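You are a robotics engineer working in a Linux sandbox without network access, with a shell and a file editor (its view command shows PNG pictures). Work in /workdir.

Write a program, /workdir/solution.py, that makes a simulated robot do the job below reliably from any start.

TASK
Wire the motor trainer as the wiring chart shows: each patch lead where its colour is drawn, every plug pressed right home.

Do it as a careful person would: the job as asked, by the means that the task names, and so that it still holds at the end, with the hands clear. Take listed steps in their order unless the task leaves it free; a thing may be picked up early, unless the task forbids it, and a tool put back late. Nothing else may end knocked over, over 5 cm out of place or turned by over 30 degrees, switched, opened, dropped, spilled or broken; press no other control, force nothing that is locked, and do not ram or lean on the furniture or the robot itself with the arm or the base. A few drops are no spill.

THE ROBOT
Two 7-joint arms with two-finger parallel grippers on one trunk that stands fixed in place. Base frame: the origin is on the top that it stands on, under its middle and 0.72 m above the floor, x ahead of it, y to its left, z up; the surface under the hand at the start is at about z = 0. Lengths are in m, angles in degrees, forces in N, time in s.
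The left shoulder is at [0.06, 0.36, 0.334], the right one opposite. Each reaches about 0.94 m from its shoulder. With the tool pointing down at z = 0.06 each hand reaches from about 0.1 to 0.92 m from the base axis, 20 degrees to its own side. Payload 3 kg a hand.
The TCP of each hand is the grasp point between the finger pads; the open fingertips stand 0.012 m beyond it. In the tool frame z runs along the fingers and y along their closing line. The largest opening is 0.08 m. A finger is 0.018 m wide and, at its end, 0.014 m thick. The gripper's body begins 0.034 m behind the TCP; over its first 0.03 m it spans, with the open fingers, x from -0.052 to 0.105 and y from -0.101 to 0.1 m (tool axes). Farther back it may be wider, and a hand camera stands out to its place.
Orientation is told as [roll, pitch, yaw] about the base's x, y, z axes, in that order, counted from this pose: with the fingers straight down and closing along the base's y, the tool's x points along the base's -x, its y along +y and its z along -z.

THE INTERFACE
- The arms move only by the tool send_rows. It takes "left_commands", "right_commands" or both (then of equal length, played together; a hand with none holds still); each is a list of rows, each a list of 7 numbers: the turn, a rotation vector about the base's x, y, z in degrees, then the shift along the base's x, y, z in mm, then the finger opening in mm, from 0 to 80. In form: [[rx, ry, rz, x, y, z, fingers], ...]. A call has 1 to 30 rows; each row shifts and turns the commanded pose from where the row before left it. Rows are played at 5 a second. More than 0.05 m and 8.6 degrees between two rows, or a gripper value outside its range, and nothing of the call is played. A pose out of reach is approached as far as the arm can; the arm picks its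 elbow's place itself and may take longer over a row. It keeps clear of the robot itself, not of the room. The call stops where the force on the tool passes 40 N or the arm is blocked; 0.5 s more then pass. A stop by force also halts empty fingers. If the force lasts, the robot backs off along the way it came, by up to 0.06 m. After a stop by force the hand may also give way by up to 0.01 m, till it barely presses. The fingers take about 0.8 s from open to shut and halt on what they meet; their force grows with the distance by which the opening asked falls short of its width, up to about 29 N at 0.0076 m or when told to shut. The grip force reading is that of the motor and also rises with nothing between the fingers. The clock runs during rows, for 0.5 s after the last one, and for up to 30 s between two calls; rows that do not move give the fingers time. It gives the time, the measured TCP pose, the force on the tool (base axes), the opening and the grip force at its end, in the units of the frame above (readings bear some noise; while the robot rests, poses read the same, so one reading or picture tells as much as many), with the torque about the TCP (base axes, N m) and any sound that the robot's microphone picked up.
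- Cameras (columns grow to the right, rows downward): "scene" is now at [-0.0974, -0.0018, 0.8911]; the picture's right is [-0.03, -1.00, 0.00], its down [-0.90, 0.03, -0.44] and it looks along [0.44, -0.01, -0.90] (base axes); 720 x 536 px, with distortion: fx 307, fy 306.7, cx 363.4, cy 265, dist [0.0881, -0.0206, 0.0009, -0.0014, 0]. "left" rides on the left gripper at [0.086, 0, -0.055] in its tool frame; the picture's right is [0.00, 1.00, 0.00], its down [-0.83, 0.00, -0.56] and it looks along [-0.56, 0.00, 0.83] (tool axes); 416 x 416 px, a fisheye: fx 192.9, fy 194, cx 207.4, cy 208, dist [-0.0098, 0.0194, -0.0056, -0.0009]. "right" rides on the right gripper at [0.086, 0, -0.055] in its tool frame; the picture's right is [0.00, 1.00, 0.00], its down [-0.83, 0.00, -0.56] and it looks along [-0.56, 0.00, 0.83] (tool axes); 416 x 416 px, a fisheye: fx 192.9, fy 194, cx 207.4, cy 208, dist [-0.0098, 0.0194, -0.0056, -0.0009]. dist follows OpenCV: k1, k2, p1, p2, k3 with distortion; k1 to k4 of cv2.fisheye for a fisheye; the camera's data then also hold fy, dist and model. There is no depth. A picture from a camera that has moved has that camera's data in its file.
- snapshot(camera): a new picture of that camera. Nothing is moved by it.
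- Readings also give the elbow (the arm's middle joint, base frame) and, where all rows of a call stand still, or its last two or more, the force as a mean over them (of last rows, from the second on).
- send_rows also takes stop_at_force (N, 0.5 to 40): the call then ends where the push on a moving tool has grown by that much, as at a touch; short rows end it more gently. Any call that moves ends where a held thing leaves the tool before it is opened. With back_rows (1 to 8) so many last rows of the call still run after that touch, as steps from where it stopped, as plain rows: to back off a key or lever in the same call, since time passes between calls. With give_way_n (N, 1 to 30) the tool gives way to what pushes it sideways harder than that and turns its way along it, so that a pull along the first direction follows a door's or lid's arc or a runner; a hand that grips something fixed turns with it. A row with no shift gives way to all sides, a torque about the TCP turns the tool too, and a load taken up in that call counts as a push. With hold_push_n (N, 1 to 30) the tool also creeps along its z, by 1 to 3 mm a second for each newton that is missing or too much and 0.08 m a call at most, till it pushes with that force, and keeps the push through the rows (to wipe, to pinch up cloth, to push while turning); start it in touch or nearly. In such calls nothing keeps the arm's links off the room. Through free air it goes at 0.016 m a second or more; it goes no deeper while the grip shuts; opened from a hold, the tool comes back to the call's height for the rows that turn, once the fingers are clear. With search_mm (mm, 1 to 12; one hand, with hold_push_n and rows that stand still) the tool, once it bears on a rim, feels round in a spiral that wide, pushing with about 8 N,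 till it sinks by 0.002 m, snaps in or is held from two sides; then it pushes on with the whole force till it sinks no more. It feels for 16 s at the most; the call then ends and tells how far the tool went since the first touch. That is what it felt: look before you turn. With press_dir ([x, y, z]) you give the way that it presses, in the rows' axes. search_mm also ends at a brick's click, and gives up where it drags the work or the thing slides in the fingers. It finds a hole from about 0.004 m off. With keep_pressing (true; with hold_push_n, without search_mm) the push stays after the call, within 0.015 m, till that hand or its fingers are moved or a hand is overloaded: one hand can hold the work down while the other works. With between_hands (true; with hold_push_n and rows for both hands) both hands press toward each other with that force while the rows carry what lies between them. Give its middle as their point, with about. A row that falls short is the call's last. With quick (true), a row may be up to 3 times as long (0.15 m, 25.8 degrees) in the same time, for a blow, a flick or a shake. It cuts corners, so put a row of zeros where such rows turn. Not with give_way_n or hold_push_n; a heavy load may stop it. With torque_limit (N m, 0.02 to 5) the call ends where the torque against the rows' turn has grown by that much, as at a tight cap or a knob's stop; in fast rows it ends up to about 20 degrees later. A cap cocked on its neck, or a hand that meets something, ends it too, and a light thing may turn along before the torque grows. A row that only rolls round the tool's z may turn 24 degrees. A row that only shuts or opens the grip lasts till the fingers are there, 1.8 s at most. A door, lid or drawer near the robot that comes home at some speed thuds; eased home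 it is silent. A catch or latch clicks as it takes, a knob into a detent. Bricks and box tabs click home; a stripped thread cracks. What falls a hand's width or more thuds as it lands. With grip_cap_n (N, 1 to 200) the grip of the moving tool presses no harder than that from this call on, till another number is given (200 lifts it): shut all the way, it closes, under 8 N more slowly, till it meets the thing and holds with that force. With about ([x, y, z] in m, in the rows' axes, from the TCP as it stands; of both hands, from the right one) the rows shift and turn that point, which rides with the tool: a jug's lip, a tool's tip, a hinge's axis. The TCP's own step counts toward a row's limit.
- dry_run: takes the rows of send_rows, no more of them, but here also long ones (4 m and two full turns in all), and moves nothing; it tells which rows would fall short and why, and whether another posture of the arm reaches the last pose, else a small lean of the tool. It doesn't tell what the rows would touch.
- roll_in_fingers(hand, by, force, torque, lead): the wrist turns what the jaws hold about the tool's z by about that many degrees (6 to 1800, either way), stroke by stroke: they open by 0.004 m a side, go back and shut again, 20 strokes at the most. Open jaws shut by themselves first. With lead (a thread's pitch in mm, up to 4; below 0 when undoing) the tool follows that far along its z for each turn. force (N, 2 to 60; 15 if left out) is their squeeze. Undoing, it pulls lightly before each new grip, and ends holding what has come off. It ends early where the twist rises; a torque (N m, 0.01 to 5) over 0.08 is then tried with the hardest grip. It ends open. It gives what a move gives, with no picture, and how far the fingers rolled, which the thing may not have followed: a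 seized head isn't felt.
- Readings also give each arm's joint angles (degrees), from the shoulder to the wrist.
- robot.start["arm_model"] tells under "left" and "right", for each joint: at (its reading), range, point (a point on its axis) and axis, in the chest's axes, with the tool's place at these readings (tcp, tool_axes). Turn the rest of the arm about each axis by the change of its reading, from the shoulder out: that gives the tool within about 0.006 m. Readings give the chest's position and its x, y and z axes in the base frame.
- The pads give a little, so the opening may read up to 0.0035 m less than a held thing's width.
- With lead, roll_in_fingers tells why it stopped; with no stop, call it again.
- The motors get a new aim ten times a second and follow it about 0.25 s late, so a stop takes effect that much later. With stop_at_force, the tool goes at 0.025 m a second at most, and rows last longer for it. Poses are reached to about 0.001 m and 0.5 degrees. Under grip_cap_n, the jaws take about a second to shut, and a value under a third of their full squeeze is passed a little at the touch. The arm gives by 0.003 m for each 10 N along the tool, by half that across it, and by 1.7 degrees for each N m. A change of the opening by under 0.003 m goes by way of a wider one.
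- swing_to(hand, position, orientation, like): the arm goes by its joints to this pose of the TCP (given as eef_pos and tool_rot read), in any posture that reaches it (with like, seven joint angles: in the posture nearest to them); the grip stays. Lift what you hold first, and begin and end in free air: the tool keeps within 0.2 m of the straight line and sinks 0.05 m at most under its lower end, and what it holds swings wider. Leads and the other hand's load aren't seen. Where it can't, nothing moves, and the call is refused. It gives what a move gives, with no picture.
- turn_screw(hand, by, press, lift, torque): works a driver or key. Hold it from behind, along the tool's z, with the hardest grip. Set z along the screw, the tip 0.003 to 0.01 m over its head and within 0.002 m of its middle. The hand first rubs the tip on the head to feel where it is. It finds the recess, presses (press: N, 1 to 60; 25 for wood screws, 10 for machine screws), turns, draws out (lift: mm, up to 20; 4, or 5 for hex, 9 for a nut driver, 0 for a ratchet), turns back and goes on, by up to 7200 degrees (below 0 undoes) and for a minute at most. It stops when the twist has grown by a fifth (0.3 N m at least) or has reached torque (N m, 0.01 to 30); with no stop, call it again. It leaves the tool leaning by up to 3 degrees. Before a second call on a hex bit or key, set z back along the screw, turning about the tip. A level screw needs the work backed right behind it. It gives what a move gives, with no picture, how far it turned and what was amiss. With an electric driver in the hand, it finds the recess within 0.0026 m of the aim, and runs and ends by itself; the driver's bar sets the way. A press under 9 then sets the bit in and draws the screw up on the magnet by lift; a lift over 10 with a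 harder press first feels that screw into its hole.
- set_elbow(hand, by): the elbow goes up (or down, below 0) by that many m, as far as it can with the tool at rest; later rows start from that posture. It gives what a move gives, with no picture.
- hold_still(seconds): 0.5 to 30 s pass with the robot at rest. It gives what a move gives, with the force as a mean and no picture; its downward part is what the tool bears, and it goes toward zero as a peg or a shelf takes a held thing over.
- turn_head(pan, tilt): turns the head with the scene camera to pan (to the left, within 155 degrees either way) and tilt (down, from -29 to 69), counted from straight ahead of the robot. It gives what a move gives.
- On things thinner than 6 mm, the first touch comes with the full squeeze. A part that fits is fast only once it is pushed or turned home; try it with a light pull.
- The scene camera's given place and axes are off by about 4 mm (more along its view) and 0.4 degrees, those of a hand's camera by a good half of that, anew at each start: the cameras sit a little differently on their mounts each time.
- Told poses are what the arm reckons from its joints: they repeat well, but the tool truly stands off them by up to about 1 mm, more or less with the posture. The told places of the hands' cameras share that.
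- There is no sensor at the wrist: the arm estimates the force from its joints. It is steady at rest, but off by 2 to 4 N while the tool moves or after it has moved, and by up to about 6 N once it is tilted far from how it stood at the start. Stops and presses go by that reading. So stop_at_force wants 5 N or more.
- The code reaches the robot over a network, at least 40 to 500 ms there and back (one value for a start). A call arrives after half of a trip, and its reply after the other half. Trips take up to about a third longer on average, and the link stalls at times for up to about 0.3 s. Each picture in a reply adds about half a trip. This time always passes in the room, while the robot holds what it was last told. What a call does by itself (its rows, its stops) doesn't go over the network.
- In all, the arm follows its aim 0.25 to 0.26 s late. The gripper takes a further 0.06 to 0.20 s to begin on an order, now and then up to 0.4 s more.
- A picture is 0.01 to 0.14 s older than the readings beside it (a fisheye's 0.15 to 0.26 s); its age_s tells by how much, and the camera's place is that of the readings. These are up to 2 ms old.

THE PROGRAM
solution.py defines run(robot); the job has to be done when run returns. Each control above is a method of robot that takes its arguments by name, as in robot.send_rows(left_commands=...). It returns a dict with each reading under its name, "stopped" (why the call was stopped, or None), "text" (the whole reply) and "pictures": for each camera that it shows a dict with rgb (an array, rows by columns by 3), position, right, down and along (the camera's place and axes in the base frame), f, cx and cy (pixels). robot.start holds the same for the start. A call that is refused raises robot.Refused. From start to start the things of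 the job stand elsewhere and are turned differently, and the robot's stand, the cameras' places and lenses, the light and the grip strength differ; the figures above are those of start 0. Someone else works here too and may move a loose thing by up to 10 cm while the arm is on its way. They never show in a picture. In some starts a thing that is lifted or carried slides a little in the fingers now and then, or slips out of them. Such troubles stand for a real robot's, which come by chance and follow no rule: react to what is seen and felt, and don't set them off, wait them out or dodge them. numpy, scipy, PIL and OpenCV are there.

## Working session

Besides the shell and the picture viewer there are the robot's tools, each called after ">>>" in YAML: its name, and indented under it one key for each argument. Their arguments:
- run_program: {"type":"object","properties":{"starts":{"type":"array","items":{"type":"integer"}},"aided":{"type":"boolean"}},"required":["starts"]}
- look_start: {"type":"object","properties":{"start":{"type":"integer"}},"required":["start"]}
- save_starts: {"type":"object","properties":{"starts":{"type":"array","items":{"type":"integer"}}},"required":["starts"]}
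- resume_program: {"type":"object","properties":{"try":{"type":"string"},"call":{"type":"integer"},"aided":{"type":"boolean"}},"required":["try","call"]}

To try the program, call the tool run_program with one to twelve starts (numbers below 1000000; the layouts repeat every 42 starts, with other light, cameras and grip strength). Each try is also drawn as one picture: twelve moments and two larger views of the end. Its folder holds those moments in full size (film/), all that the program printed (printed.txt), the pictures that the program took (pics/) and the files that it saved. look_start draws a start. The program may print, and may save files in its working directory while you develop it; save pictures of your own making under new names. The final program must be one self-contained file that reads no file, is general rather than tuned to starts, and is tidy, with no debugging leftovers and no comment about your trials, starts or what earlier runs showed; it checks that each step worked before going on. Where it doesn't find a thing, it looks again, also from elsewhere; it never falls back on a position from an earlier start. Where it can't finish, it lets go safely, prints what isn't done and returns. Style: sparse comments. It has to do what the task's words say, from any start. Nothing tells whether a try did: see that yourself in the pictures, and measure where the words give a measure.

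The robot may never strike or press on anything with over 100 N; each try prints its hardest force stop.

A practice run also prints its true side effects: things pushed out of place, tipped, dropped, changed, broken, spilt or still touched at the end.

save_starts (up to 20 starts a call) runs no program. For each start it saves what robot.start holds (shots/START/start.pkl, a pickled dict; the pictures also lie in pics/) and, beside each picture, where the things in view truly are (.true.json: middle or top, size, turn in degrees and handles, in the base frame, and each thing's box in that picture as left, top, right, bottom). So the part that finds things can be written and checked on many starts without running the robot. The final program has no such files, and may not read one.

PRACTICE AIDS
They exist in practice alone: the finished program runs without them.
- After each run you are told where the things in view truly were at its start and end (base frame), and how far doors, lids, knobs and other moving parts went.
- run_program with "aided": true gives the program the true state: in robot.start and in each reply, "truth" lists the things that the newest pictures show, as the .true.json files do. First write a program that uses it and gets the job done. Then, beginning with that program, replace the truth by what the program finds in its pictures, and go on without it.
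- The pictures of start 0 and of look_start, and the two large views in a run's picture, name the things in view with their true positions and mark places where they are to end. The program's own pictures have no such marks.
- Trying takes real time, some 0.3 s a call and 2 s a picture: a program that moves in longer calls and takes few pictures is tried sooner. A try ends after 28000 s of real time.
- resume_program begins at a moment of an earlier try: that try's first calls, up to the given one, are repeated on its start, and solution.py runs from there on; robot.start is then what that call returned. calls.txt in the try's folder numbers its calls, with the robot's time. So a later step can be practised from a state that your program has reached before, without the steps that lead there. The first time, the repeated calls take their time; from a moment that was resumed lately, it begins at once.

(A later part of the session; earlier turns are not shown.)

View /workdir/v/a.png

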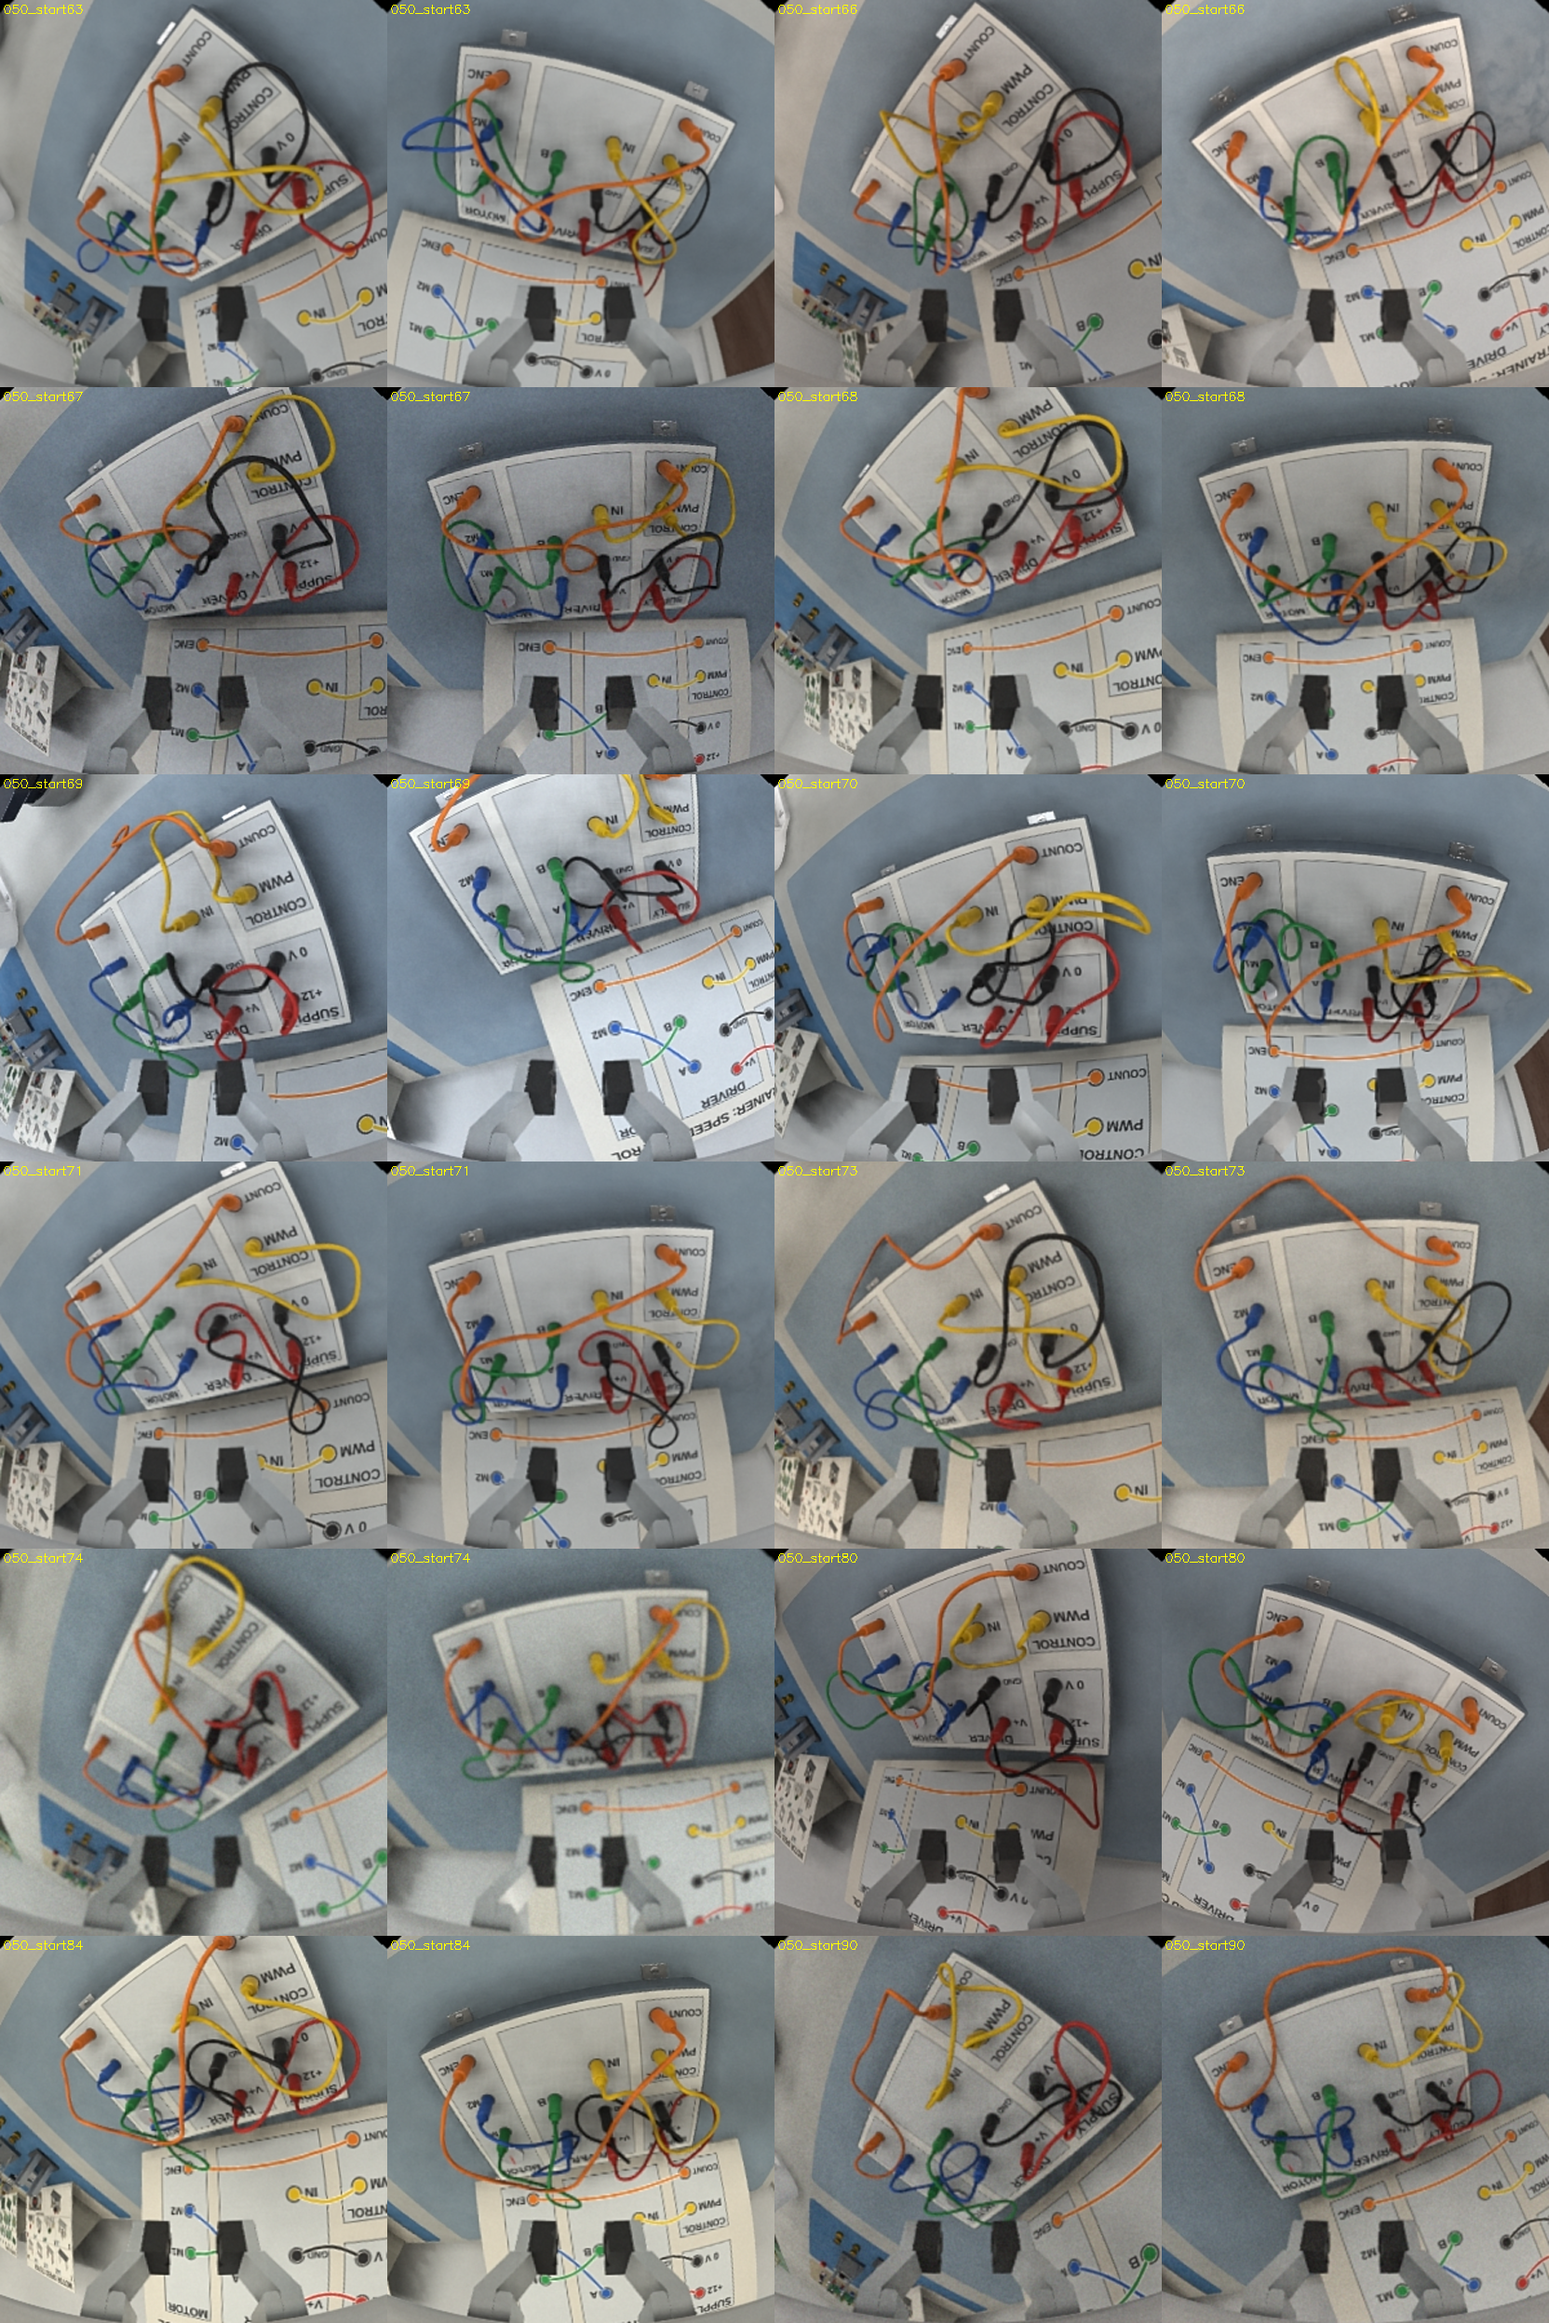

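```bash
cd /workdir && cat src/a_core.py src/c_motion.py
```

```text
"""Wires the motor trainer as its chart shows.

The plugs lie flat and have to go in upright: one hand picks a plug up by its
pin, the other takes it over by the body and presses it into its socket.
"""
from collections import Counter, namedtuple
from contextlib import suppress
from itertools import product

import cv2
import numpy as np
from scipy.optimize import least_squares, linear_sum_assignment
from scipy.spatial.transform import Rotation

X, Y, Z = np.eye(3)
DOWN = np.diag([-1.0, 1.0, -1.0])
EYE = np.array([0.086, 0, -0.055])
HANDS = ("left", "right")
OTHER = {"left": "right", "right": "left"}

# The trainer's face, measured from its middle (x away from the robot, y to the left).
SOCKETS = {
    "+12": (0.0601, 0.0780), "0 V": (0.0221, 0.0779), "PWM": (-0.0360, 0.0777),
    "COUNT": (-0.0739, 0.0776), "V+": (0.0603, 0.0220), "GND": (0.0163, 0.0218),
    "IN": (-0.0357, 0.0216), "A": (0.0384, -0.0221), "B": (-0.0095, -0.0222),
    "M1": (0.0167, -0.0841), "M2": (-0.0272, -0.0843), "ENC": (-0.0712, -0.0845),
}
NAMES = list(SOCKETS)
LAYOUT = np.array(list(SOCKETS.values()))
SOCKET_TOP, RING_TOP = 0.035, 0.0365
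TRAINER_HALF = np.array([0.098, 0.129, 0.035])
ROTOR = np.array([0.050, -0.092])

# The chart repeats the face, enlarged, on a leaning board.
CHART_LEAN, CHART_SCALE, CHART_MIDDLE, CHART_HEIGHT, CHART_WIDTH = 30.0, 1.4, 0.139, 0.303, 0.424

# Hue and saturation of the leads' colours, with the trainer's face taken as white.
HUES = {"red": (0, 0.66), "orange": (22, 0.68), "yellow": (47, 0.64), "green": (137, 0.52), "blue": (-137, 0.58)}
COLOURS = [*HUES, "black"]

# A plug, measured from the front face of its body.
PIN, BODY, CONE, RADIUS = 0.017, 0.028, 0.008, 0.0055
PIN_FELT, CORD = 0.016, 0.27


class Trouble(Exception):
    """A step did not work out."""


def unit(v):
    v = np.asarray(v, float)
    return v / (np.linalg.norm(v, axis=-1, keepdims=True) + 1e-12)


def norm(v):
    return np.linalg.norm(v, axis=-1)


def turn(axis, degrees):
    return Rotation.from_rotvec(unit(axis) * np.radians(degrees)).as_matrix()


def frame(z, x):
    z = unit(z)
    x = unit(x - z * (x @ z))
    return np.array([x, np.cross(z, x), z]).T


def from_rpy(angles):
    return Rotation.from_euler("xyz", angles, degrees=True).as_matrix() @ DOWN


def angle_between(A, B):
    trace = np.einsum("...ij,...ij->...", A, B)
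    return np.degrees(np.arccos(np.clip((trace - 1) / 2, -1, 1)))


def heading(degrees):
    return turn(Z, degrees) @ X


def box_distance(P, low, high):
    d = np.maximum(np.asarray(low) - P, P - np.asarray(high))
    return norm(np.maximum(d, 0)) + np.minimum(d.max(-1), 0)


def post_distance(P, xy, top):
    return np.hypot(norm(P[..., :2] - xy), np.maximum(P[..., 2] - top, 0))


def hand_spheres(gap):
    """Spheres (x, y, z, radius) that fill the gripper, in the tool frame."""
    s = [(x, y, -0.047, 0.013) for x in (-0.008, 0.008) for y in np.linspace(-0.088, 0.088, 11)]
    s += [(0, y, -0.075, 0.031) for y in np.linspace(-0.072, 0.072, 5)]
    s += [(-0.038, y, z, 0.015) for y in (-0.008, 0.008) for z in (-0.053, -0.078)]
    s += [(*EYE, 0.021), (0.06, 0, -0.085, 0.014)]
    s += [(0, 0, -0.13, 0.047), (0, 0.055, -0.135, 0.027), (0, -0.055, -0.135, 0.027)]
    for side in (-1, 1):
        s += [(x, side * (gap / 2 + 0.017), -0.026, 0.009) for x in (-0.003, 0.003)]
        s += [(x, side * (gap / 2 + 0.011), -0.011, 0.007) for x in (-0.003, 0.003)]
        s += [(x, side * (gap / 2 + y), z, 0.004)
              for x in (-0.005, 0.005) for y in (0.004, 0.010) for z in (0.0, 0.008)]
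    return np.array(s)


class Arm:
    """Kinematics of one arm, for many postures at once."""

    def __init__(self, start, hand):
        model = start["arm_model"][hand]
        chest = np.array(start["chest position"])
        axes = np.array(start["chest axes"])
        self.q0 = np.radians(model["at"])
        self.limits = np.radians(model["range"])
        self.mid = self.limits.mean(1)
        self.half = self.limits[:, 1] - self.mid
        self.points = np.array(model["point"]) @ axes + chest
        self.axes = unit(np.array(model["axis"]) @ axes)
        self.tcp = np.array(model["tcp"]) @ axes + chest
        self.tool = (np.array(model["tool_axes"]) @ axes).T
        self.cross = np.array([np.cross(np.eye(3), a) for a in self.axes])
        self.inward = -np.sign(self.points[0, 1])
        self.seeds = np.radians([[q1, q2, q3, 140, q5, 40, 0]
                                 for q1, q2, q3 in ((25, 10, 20), (-25, 35, 75))
                                 for q5 in (-70, 10, 100)])

    def fk(self, Q):
        n = len(Q)
        R, t = np.tile(np.eye(3), (n, 1, 1)), np.zeros((n, 3))
        points, axes = np.empty((n, 7, 3)), np.empty((n, 7, 3))
        for i, K in enumerate(self.cross):
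            points[:, i] = R @ self.points[i] + t
            axes[:, i] = R @ self.axes[i]
            d = (Q[:, i] - self.q0[i])[:, None, None]
            R = R @ (np.eye(3) + np.sin(d) * K + (1 - np.cos(d)) * (K @ K))
            t = points[:, i] - R @ self.points[i]
        return R @ self.tcp + t, R @ self.tool, points, axes

    def ik(self, p, R, Q, steps=24, relax=True):
        """Postures for poses (p, R) from seeds Q, and their margin to the joint limits in degrees."""
        Q = np.array(Q, float)
        for step in range(steps):
            tcp, tool, points, axes = self.fk(Q)
            z = tool[:, :, 2]
            error = np.hstack([p - tcp, 0.3 * (R[:, :, 2] - z)])
            J = np.concatenate([np.cross(axes, tcp[:, None] - points),
                                0.3 * np.cross(axes, z[:, None])], 2)[:, :6]
            drift = np.zeros((len(Q), 6))
            if relax and step < steps - 5:
                u = ((Q - self.mid) / self.half)[:, :6]
                drift = -0.8 * u ** 7 - 0.25 * u * [1, 0.3, 1, 0, 0.3, 0]
            rest = error - np.einsum("nij,ni->nj", J, drift)
            G = np.swapaxes(J, 1, 2) @ J + 1e-4 * np.eye(6)
            dq = drift + (J @ np.linalg.solve(G, rest[..., None]))[..., 0]
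            dq *= np.minimum(1, 0.4 / (np.abs(dq).max(1, keepdims=True) + 1e-9))
            Q[:, :6] = np.clip(Q[:, :6] + dq, *self.limits[:6].T)
        tcp, tool, _, axes = self.fk(Q)
        have, want = tool[:, :, 0], R[:, :, 0]
        roll = np.arctan2((np.cross(have, want) * axes[:, 6]).sum(1), (have * want).sum(1))
        Q[:, 6] = (Q[:, 6] + roll - self.mid[6] + np.pi) % (2 * np.pi) - np.pi + self.mid[6]
        margin = np.degrees((self.half - np.abs(Q - self.mid)).min(1))
        missed = norm(p - tcp) + 0.3 * norm(R[:, :, 2] - tool[:, :, 2]) > 0.002
        return Q, np.where(missed, -90.0, margin)

    def spheres(self, Q, gap):
        """Centres and radii of spheres round the gripper and then round the links."""
        tcp, tool, points, axes = self.fk(Q)
        hand = hand_spheres(gap)
        shoulder, elbow, wrist = points[:, 1], points[:, 3], points[:, 5]
        upper, z = unit(points[:, 2] - shoulder), tool[:, :, 2]
        fore = axes[:, 4] * np.sign(((wrist - elbow) * axes[:, 4]).sum(1))[:, None]
        a, b, c = (self.inward * axes[:, i] for i in (1, 3, 5))
        links = [(tcp - 0.18 * z, 0.05), (tcp - 0.24 * z, 0.047), (wrist, 0.055), (wrist + 0.075 * c, 0.054),
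                 (wrist - 0.08 * fore + 0.08 * c, 0.04), (wrist - 0.16 * fore + 0.05 * c, 0.05),
                 (wrist - 0.24 * fore, 0.06), (wrist - 0.31 * fore, 0.06), (elbow + 0.055 * b, 0.068),
                 (elbow - 0.05 * b, 0.06), (shoulder + 0.19 * upper, 0.065), (shoulder + 0.1 * upper, 0.067),
                 (shoulder + 0.082 * a + 0.01 * Z, 0.068), (shoulder - 0.07 * a, 0.065)]
        centres = np.concatenate([tcp[:, None] + hand[:, :3] @ np.swapaxes(tool, 1, 2),
                                  np.stack([centre for centre, _ in links], 1)], 1)
        return centres, np.r_[hand[:, 3], [radius for _, radius in links]]

    def awkwardness(self, Q):
        tcp, _, points, axes = self.fk(Q)
        J = np.concatenate([np.cross(axes, tcp[:, None] - points), 0.3 * axes], 2)
        weakest = np.sqrt(np.abs(np.linalg.eigvalsh(np.swapaxes(J, 1, 2) @ J)[:, 0]))
        margin = np.degrees(self.half - np.abs(Q - self.mid))
        tight = (np.maximum(1 - margin / [30, 30, 30, 18, 30, 35, 25], 0) ** 2).sum(1)
        twisted = np.maximum(np.abs(Q[:, 2]) - 0.5, 0)
        return 2 * tight + np.maximum(1 - weakest / 0.05, 0) * 2 + np.maximum(0.55 - points[:, 3, 2], 0) * 5 + twisted


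N_HAND = len(hand_spheres(0))
FINGERS = np.arange(N_HAND) >= N_HAND - 24
MARKS = [0, 10, 31]


class Room:
    """What stands in the arms' way."""

    def __init__(self, bases):
        self.bases = bases
        self.trainer = None
        self.chart = None
        self.filled = {}

    def on_trainer(self, xy, z=SOCKET_TOP):
        xy = np.asarray(xy, float)
        flat = np.concatenate([xy, np.zeros_like(xy[..., :1])], -1)
        return flat @ turn(Z, self.trainer[2]).T + [*self.trainer[:2], z]

    def socket(self, name):
        return self.on_trainer(SOCKETS[name])

    def in_trainer_frame(self, P):
        return (P - [*self.trainer[:2], 0]) @ turn(Z, self.trainer[2])

    def trainer_distance(self, P):
        return box_distance(self.in_trainer_frame(P), -TRAINER_HALF, TRAINER_HALF)

    def on_bench(self, P):
        """Whether these points lie well inside the part of the bench that belongs to the job."""
        x, y, _ = self.in_trainer_frame(P).T
        return (P[:, 0] > 0.12).all() and (x < 0.185).all() and (np.abs(y + 0.02) < 0.4).all()

    def chart_frame(self):
        """The middle of the chart's foot, and its axes: up the face, to the left, out of the face."""
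        return np.array([*self.chart[:2], 0]), turn(Z, self.chart[2]) @ turn(Y, CHART_LEAN - 90)

    def chart_distance(self, P):
        foot, axes = self.chart_frame()
        half = CHART_WIDTH / 2
        return box_distance((P - foot) @ axes, (-0.01, -half, -0.2), (CHART_HEIGHT, half, 0))

    def reserve(self, P):
        """Distance from what needs a wider berth: the chart, and the zones that the robot keeps round its bases."""
        zones = [post_distance(P, base[:2], 0.13) - 0.108 for base in self.bases]
        return np.min(zones + ([] if self.chart is None else [self.chart_distance(P) - 0.008]), 0)

    def distance(self, P, skip=None):
        """Distance from the wall, the next workplace, the robot's column and bases, and the work itself."""
        bench = P - (0.33, 0.1, 0) if self.trainer is None else self.in_trainer_frame(P)
        d = np.minimum(0.355 - bench[..., 0], box_distance(bench, (-0.215, -2, -1), (1, -0.47, 0.17)))
        d = np.minimum(d, box_distance(bench, (0.135, -2, -1), (1, -0.47, 0.32)))
        d = np.minimum(d, box_distance(P, (-0.06, -0.04, 0), (0.062, 0.04, 0.16)))
        d = np.minimum(d, box_distance(P, (-0.15, -0.035, 0), (0.03, 0.035, 1.0)))
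        for base in self.bases:
            d = np.minimum(d, post_distance(P, base[:2], 0.26) - 0.072)
        if self.chart is not None:
            d = np.minimum(d, self.chart_distance(P))
        if self.trainer is not None:
            d = np.minimum(d, self.trainer_distance(P))
            d = np.minimum(d, post_distance(P, self.on_trainer(ROTOR)[:2], 0.042) - 0.018)
            for name in self.filled:
                if name != skip:
                    d = np.minimum(d, post_distance(P, self.socket(name)[:2], SOCKET_TOP + 0.032) - RADIUS)
        return d


class Mover:
    """Plans and plays the arms' moves and keeps the latest readings."""

    def __init__(self, robot):
        self.robot = robot
        self.now = robot.start
        self.arms = {h: Arm(robot.start, h) for h in HANDS}
        self.room = Room([arm.points[0] for arm in self.arms.values()])
        self.opening = {h: min(self.gap(h), 0.079) for h in HANDS}
        self.aim = {h: self.pose(h) for h in HANDS}
        self.barred = {h: [] for h in HANDS}
        self.routes = {}
        self.pops = 0
        self.rng = np.random.default_rng(0)

    def pose(self, hand):
        return np.array(self.now[hand + "_eef_pos"]), from_rpy(self.now[hand + "_tool_rot"])

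    def joints(self, hand):
        return np.radians(self.now[hand + "_joint angles"])

    def gap(self, hand):
        return self.now[hand + "_finger_gap"]

    def force(self, hand):
        return np.array(self.now.get(hand + "_mean force", self.now[hand + "_ft_force"]))

    def take_in(self, reply):
        self.now = reply
        self.listen(reply)

    def listen(self, reply):
        self.pops += sum(line.count("pop") for line in reply["text"].splitlines() if "heard" in line)

    def clearance(self, hand, Q, gap=None, other=None, meeting=False, skip=None):
        """Free space round the arm at postures Q. The fingers count with 1 cm more than they have."""
        gap = self.opening[hand] if gap is None else gap
        P, r = self.arms[hand].spheres(Q, gap)
        d = np.minimum(self.room.distance(P[:, :-2], skip), P[:, :-2, 2]) - r[:-2]
        d[:, :N_HAND] += 0.01 * FINGERS
        d[:, N_HAND:] -= 0.008
        d = np.minimum(d, self.room.reserve(P[:, :-2]) - r[:-2])
        own = norm(P[:, :N_HAND + 2, None] - P[:, None, -4:]) - r[:N_HAND + 2, None] - r[-4:] - 0.008
        free = np.minimum(d.min(1), own.min((1, 2)))
        for marks in self.barred[hand]:
            free = np.where(norm(P[:, MARKS] - marks).max(1) < 0.018, np.minimum(free, 0), free)
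        if other is False:
            return free
        other = self.joints(OTHER[hand]) if other is None else other
        P2, r2 = self.arms[OTHER[hand]].spheres(np.atleast_2d(other), self.opening[OTHER[hand]])
        square = (P * P).sum(2)[:, :, None] + (P2 * P2).sum(2)[:, None] - 2 * P @ np.swapaxes(P2, 1, 2)
        between = np.sqrt(np.abs(square)) - r[:, None] - r2 - 0.016
        if meeting:
            between[:, :N_HAND, :N_HAND] = 1
        return np.minimum(free, between.min((1, 2)))

    def postures(self, hand, poses, near=None, **around):
        """The best posture for each pose, with its cost (infinite where there is none)."""
        arm = self.arms[hand]
        near = self.joints(hand) if near is None else near
        seeds = np.vstack([near, arm.seeds])
        n, k = len(poses), len(seeds)
        p = np.repeat([pose[0] for pose in poses], k, 0)
        R = np.repeat([pose[1] for pose in poses], k, 0)
        Q, margin = arm.ik(p, R, np.tile(seeds, (n, 1)))
        cost = np.full(n * k, np.inf)
        ok = np.flatnonzero((margin > 3) & (np.abs(Q[:, 2]) < 1.7))
        if len(ok):
            free = self.clearance(hand, Q[ok], **around)
            ease = arm.awkwardness(Q[ok]) + 0.15 * norm(Q[ok] - near) + np.maximum(0.02 - free, 0) * 60
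            cost[ok] = np.where(free > 0.003, ease, np.inf)
        best = cost.reshape(n, k).argmin(1) + k * np.arange(n)
        return Q[best], cost[best]

    def follow(self, hand, q, p, R):
        """The posture that a short straight move from q to (p, R) ends in, or None."""
        Q, margin = self.arms[hand].ik(p[None], R[None], q[None], steps=10, relax=False)
        return Q[0] if margin[0] > 2 and np.abs(Q[0] - q).max() < 1.3 else None

    def trace(self, hand, q, poses):
        """The postures that straight moves from q lead to, pose after pose, or None."""
        path = [q]
        for pose in poses:
            path.append(self.follow(hand, path[-1], *pose))
            if path[-1] is None:
                return None

    def lead_in(self, hand, poses, end, **around):
        """A posture at the first pose from which straight moves lead freely to about `end`, or None."""
        (q,), (cost,) = self.postures(hand, poses[:1], end, **around)
        path = self.trace(hand, q, poses[1:]) if np.isfinite(cost) else None
        if path is not None and norm(path[-1] - end) < 2 and self.clearance(hand, path, **around).min() > 0.003:
            return q
        return None

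    def way_is_free(self, hand, by, angle=0, axis=Z):
        """Whether the arm can make a straight move and a turn about a tool axis without coming too near to things."""
        p, R = self.aim[hand]
        poses = [(p + t * by, R @ turn(axis, t * angle)) for t in (0.25, 0.5, 0.75, 1)]
        path = self.trace(hand, self.joints(hand), poses)
        if path is None:
            return False
        free = self.clearance(hand, path)
        return free.min() > min(free[0] - 0.002, 0.008)

    def rise(self, hand, height, gently=False):
        """Goes up to a height, or as near to it as the arm can. A cramped arm stretches out on the way."""
        p = self.aim[hand][0]
        outward = unit(unit((p - self.arms[hand].points[1]) * [1, 1, 0]) + X)
        for up, out in product(np.arange(height - p[2], 0.005, -0.04), (0, 0.25, 0.5)):
            by = up * (Z + out * outward)
            if self.way_is_free(hand, by):
                return self.ease(hand, by) if gently else self.shift(hand, by, step=0.03)

    def route(self, hand, goal, floor=0.0, anchor=None, reach=CORD, **around):
        """Postures to swing through, keeping the TCP over `floor` and within `reach` of `anchor`."""
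        arm, start = self.arms[hand], self.joints(hand)
        t = np.linspace(0, 1, 13)[:, None]
        fade = np.clip(1 - 3 * t[:, 0], 0, 1)
        lack = 0.015 - np.minimum(self.clearance(hand, np.array([start, goal]), **around) - 0.004, 0.015)
        ends = arm.fk(np.array([start, goal]))[0]
        low = np.minimum(ends[:, 2] - 0.005, floor)
        far = None if anchor is None else np.maximum(norm(ends - anchor) + 0.003, reach).max()

        def passable(A, B, first=False, last=False):
            A, B = np.broadcast_arrays(np.atleast_2d(A), np.atleast_2d(B))
            Q = A[:, None] * (1 - t) + B[:, None] * t
            tcp = arm.fk(Q.reshape(-1, 7))[0].reshape(len(A), len(t), 3)
            straight = tcp[:, :1] * (1 - t) + tcp[:, -1:] * t
            lowest = np.minimum(low[0] if first else floor, low[1] if last else floor)
            ok = tcp[..., 2].min(1) >= np.maximum(lowest, straight[..., 2].min(1) - 0.04)
            ok &= norm(tcp - straight).max(1) < 0.17
            if self.room.filled:
                funnels = ends[:, 2] - 0.005 + np.maximum(norm((tcp[:, :, None] - ends)[..., :2]) - 0.04, 0)
                among_cords = tcp[..., 2] < np.minimum(funnels.min(2), max(floor, 0.115))
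                ok &= ~(among_cords & (self.room.trainer_distance(tcp * [1, 1, 0]) < 0.08)).any(1)
            if far is not None:
                ok &= norm(tcp - anchor).max(1) <= far
            if ok.any():
                free = self.clearance(hand, Q[ok].reshape(-1, 7), **around).reshape(-1, len(t))
                ok[ok] = (free >= 0.015 - first * fade * lack[0] - last * fade[::-1] * lack[1]).all(1)
            return ok

        key = (hand, *np.round(np.r_[start, goal], 1))
        for vias in ([], self.routes.get(key, [])):
            if all(passable(a, b, a is start, b is goal)[0] for a, b in zip([start, *vias], [*vias, goal])):
                return [*vias, goal]
        for spread, bow in ((0.04, 0), (0.08, 0), (0.12, 0), (0.06, 1), (0.04, 0), (0.16, 0), (0.12, 0.6), (0.2, 0)):
            share = np.clip(self.rng.uniform(-0.15, 1.15, (70, 1)), 0, 1)
            Q = start * (1 - share) + goal * share
            p = (1 - bow) * (ends[0] * (1 - share) + ends[1] * share) + bow * arm.fk(Q)[0]
            p = p + self.rng.normal(size=p.shape) * spread * 0.6 + Z * spread * (1 if far is None else 0.3)
            p[::2, 2] = np.maximum(p[::2, 2], floor + 0.025)
            vias, margin = arm.ik(p, arm.fk(Q)[1], Q, steps=12, relax=False)
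            vias = vias[margin > 5]
            if not len(vias):
                continue
            A, B = vias[passable(start, vias, first=True)], vias[passable(vias, goal, last=True)]
            hop = norm(A[:, None] - B)
            length = norm(A - start)[:, None] + hop + (hop > 0) + norm(B - goal)
            i, j = np.unravel_index(np.argsort(length, None)[:60], length.shape)
            for k in np.flatnonzero(passable(A[i], B[j]))[:1] if len(i) else ():
                self.routes[key] = [A[i[k]]] if hop[i[k], j[k]] == 0 else [A[i[k]], B[j[k]]]
                return [*self.routes[key], goal]
        return None

    def swing_once(self, hand, q):
        (p,), (R,) = self.arms[hand].fk(q[None])[:2]
        angles = Rotation.from_matrix(R @ DOWN).as_euler("xyz", degrees=True)
        try:
            self.take_in(self.robot.swing_to(hand=hand, position=p.tolist(), orientation=angles.tolist(),
                                             like=np.degrees(q).tolist()))
        except self.robot.Refused:
            return False
        self.aim[hand] = (p, R)
        self.check_arrival(hand)
        return True

    def hop(self, hand, q):
        """Swings to a posture; with a load the robot may only agree to that step by step. Tells whether it went."""
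        steps = np.linspace(self.joints(hand), q, 5)[1:]
        return self.swing_once(hand, q) or all(self.swing_once(hand, step) for step in steps)

    def travel(self, hand, goal, **limits):
        """Goes to a posture along a free route, planning anew where the arm strays. Tells whether it got there."""
        for _ in range(3):
            path = self.route(hand, goal, **limits)
            if path is None:
                break
            if all(self.hop(hand, q) and (q is goal or norm(self.joints(hand) - q) < 0.5) for q in path):
                return True
            self.routes.clear()
        return False

    def swing(self, hand, goal, **limits):
        if not (self.travel(hand, goal, **limits) or self.travel(hand, goal, **limits)):
            raise Trouble(f"no free way for the {hand} arm")

    def check_arrival(self, hand, slack=0.006):
        """A pose that the arm did not reach is kept out of later plans."""
        (p, R), (aim_p, aim_R) = self.pose(hand), self.aim[hand]
        if self.now["stopped"] or norm(p - aim_p) > slack or angle_between(R, aim_R) > 3:
            self.aim[hand] = (p, R)
            self.barred[hand].append(aim_p + hand_spheres(0)[MARKS, :3] @ aim_R.T)
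            raise Trouble(f"the {hand} arm did not get where it was sent")

    def send(self, hand, rows, **options):
        rows = [[float(v) for v in row] for row in rows]
        try:
            self.take_in(self.robot.send_rows(**{hand + "_commands": rows}, **options))
        except self.robot.Refused as refusal:
            raise Trouble(str(refusal))
        self.opening[hand] = rows[-1][6] / 1000
        return self.now["stopped"]

    def play(self, hand, poses, gap, step, rest=0, **options):
        """Moves straight from pose to pose without stopping at them."""
        rows, gap = [], 1000 * (self.opening[hand] if gap is None else gap)
        for (p0, R0), (p, R) in zip([self.aim[hand], *poses], poses):
            spin = Rotation.from_matrix(R @ R0.T).as_rotvec(degrees=True)
            n = int(np.ceil(max(norm(p - p0) / step, norm(spin) / 7, 1)))
            rows += [[*spin / n, *(p - p0) * 1000 / n, gap]] * n
        rows += [[0] * 6 + [gap]] * rest
        for i in range(0, len(rows), 30):
            if self.send(hand, rows[i:i + 30], **options):
                break
        self.aim[hand] = poses[-1]

    def line(self, hand, p, R=None, gap=None, step=0.025, **options):
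        """Moves straight. With a force stop among the options, tells whether it touched."""
        p0, R = self.aim[hand][0], self.aim[hand][1] if R is None else R
        self.play(hand, [(p, R)], gap, step, **options)
        if "stop_at_force" in options and self.now["stopped"]:
            way = unit(p - p0)
            self.aim[hand] = (p0 + way * ((self.pose(hand)[0] - p0) @ way), R)
            return True
        self.check_arrival(hand, 0.012 if "stop_at_force" in options else 0.006)
        return False

    def through(self, hand, poses, step):
        self.play(hand, poses, None, step)
        self.check_arrival(hand)

    def shift(self, hand, by, **options):
        return self.line(hand, self.aim[hand][0] + by, **options)

    def ease(self, hand, by):
        """Draws an empty hand away slowly. A cord that holds it back is given slack and twisted off the finger."""
        (start, R), calm, twisted = self.aim[hand], self.force(hand), 0
        for twist in (0, 70, -70, 140, -140, None):
            stopped = self.line(hand, start + by, stop_at_force=9)
            if not stopped and min(norm(self.force(hand)), norm(self.force(hand) - calm)) < 7.5:
                return
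            slack = max((self.pose(hand)[0] - start) @ unit(by) - 0.025, 0)
            self.play(hand, [(start + slack * unit(by), self.aim[hand][1])], None, 0.01, stop_at_force=20)
            if twist and self.way_is_free(hand, 0 * Z, twist - twisted):
                poses = [(self.aim[hand][0], R @ turn(Z, angle)) for angle in np.linspace(twisted, twist, 4)[1:]]
                self.play(hand, poses, None, 0.01)
                twisted = twist
            self.aim[hand] = self.pose(hand)
        raise Trouble(f"something holds the {hand} hand back")

    def shed(self, hand):
        """Leans the open hand every way, so that a cord which hangs over a finger slides off."""
        p, R = self.aim[hand]
        upright = frame(-Z, R[:, 0])
        self.grip(hand, 0.079)
        for axis in (Y, X, -Y, -X, 0 * Z):
            for goal in (upright @ turn(axis, lean) for lean in (40, 25, 10)):
                spin = Rotation.from_matrix(self.aim[hand][1].T @ goal).as_rotvec(degrees=True)
                if self.way_is_free(hand, 0 * Z, norm(spin), spin):
                    self.line(hand, p, goal, rest=2)
                    break

    def settle(self, hand):
        self.send(hand, [[0] * 6 + [1000 * self.opening[hand]]])

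    def grip(self, hand, gap, **options):
        self.send(hand, [[0] * 6 + [1000 * gap]] * 2, **options)
        return self.gap(hand)
```

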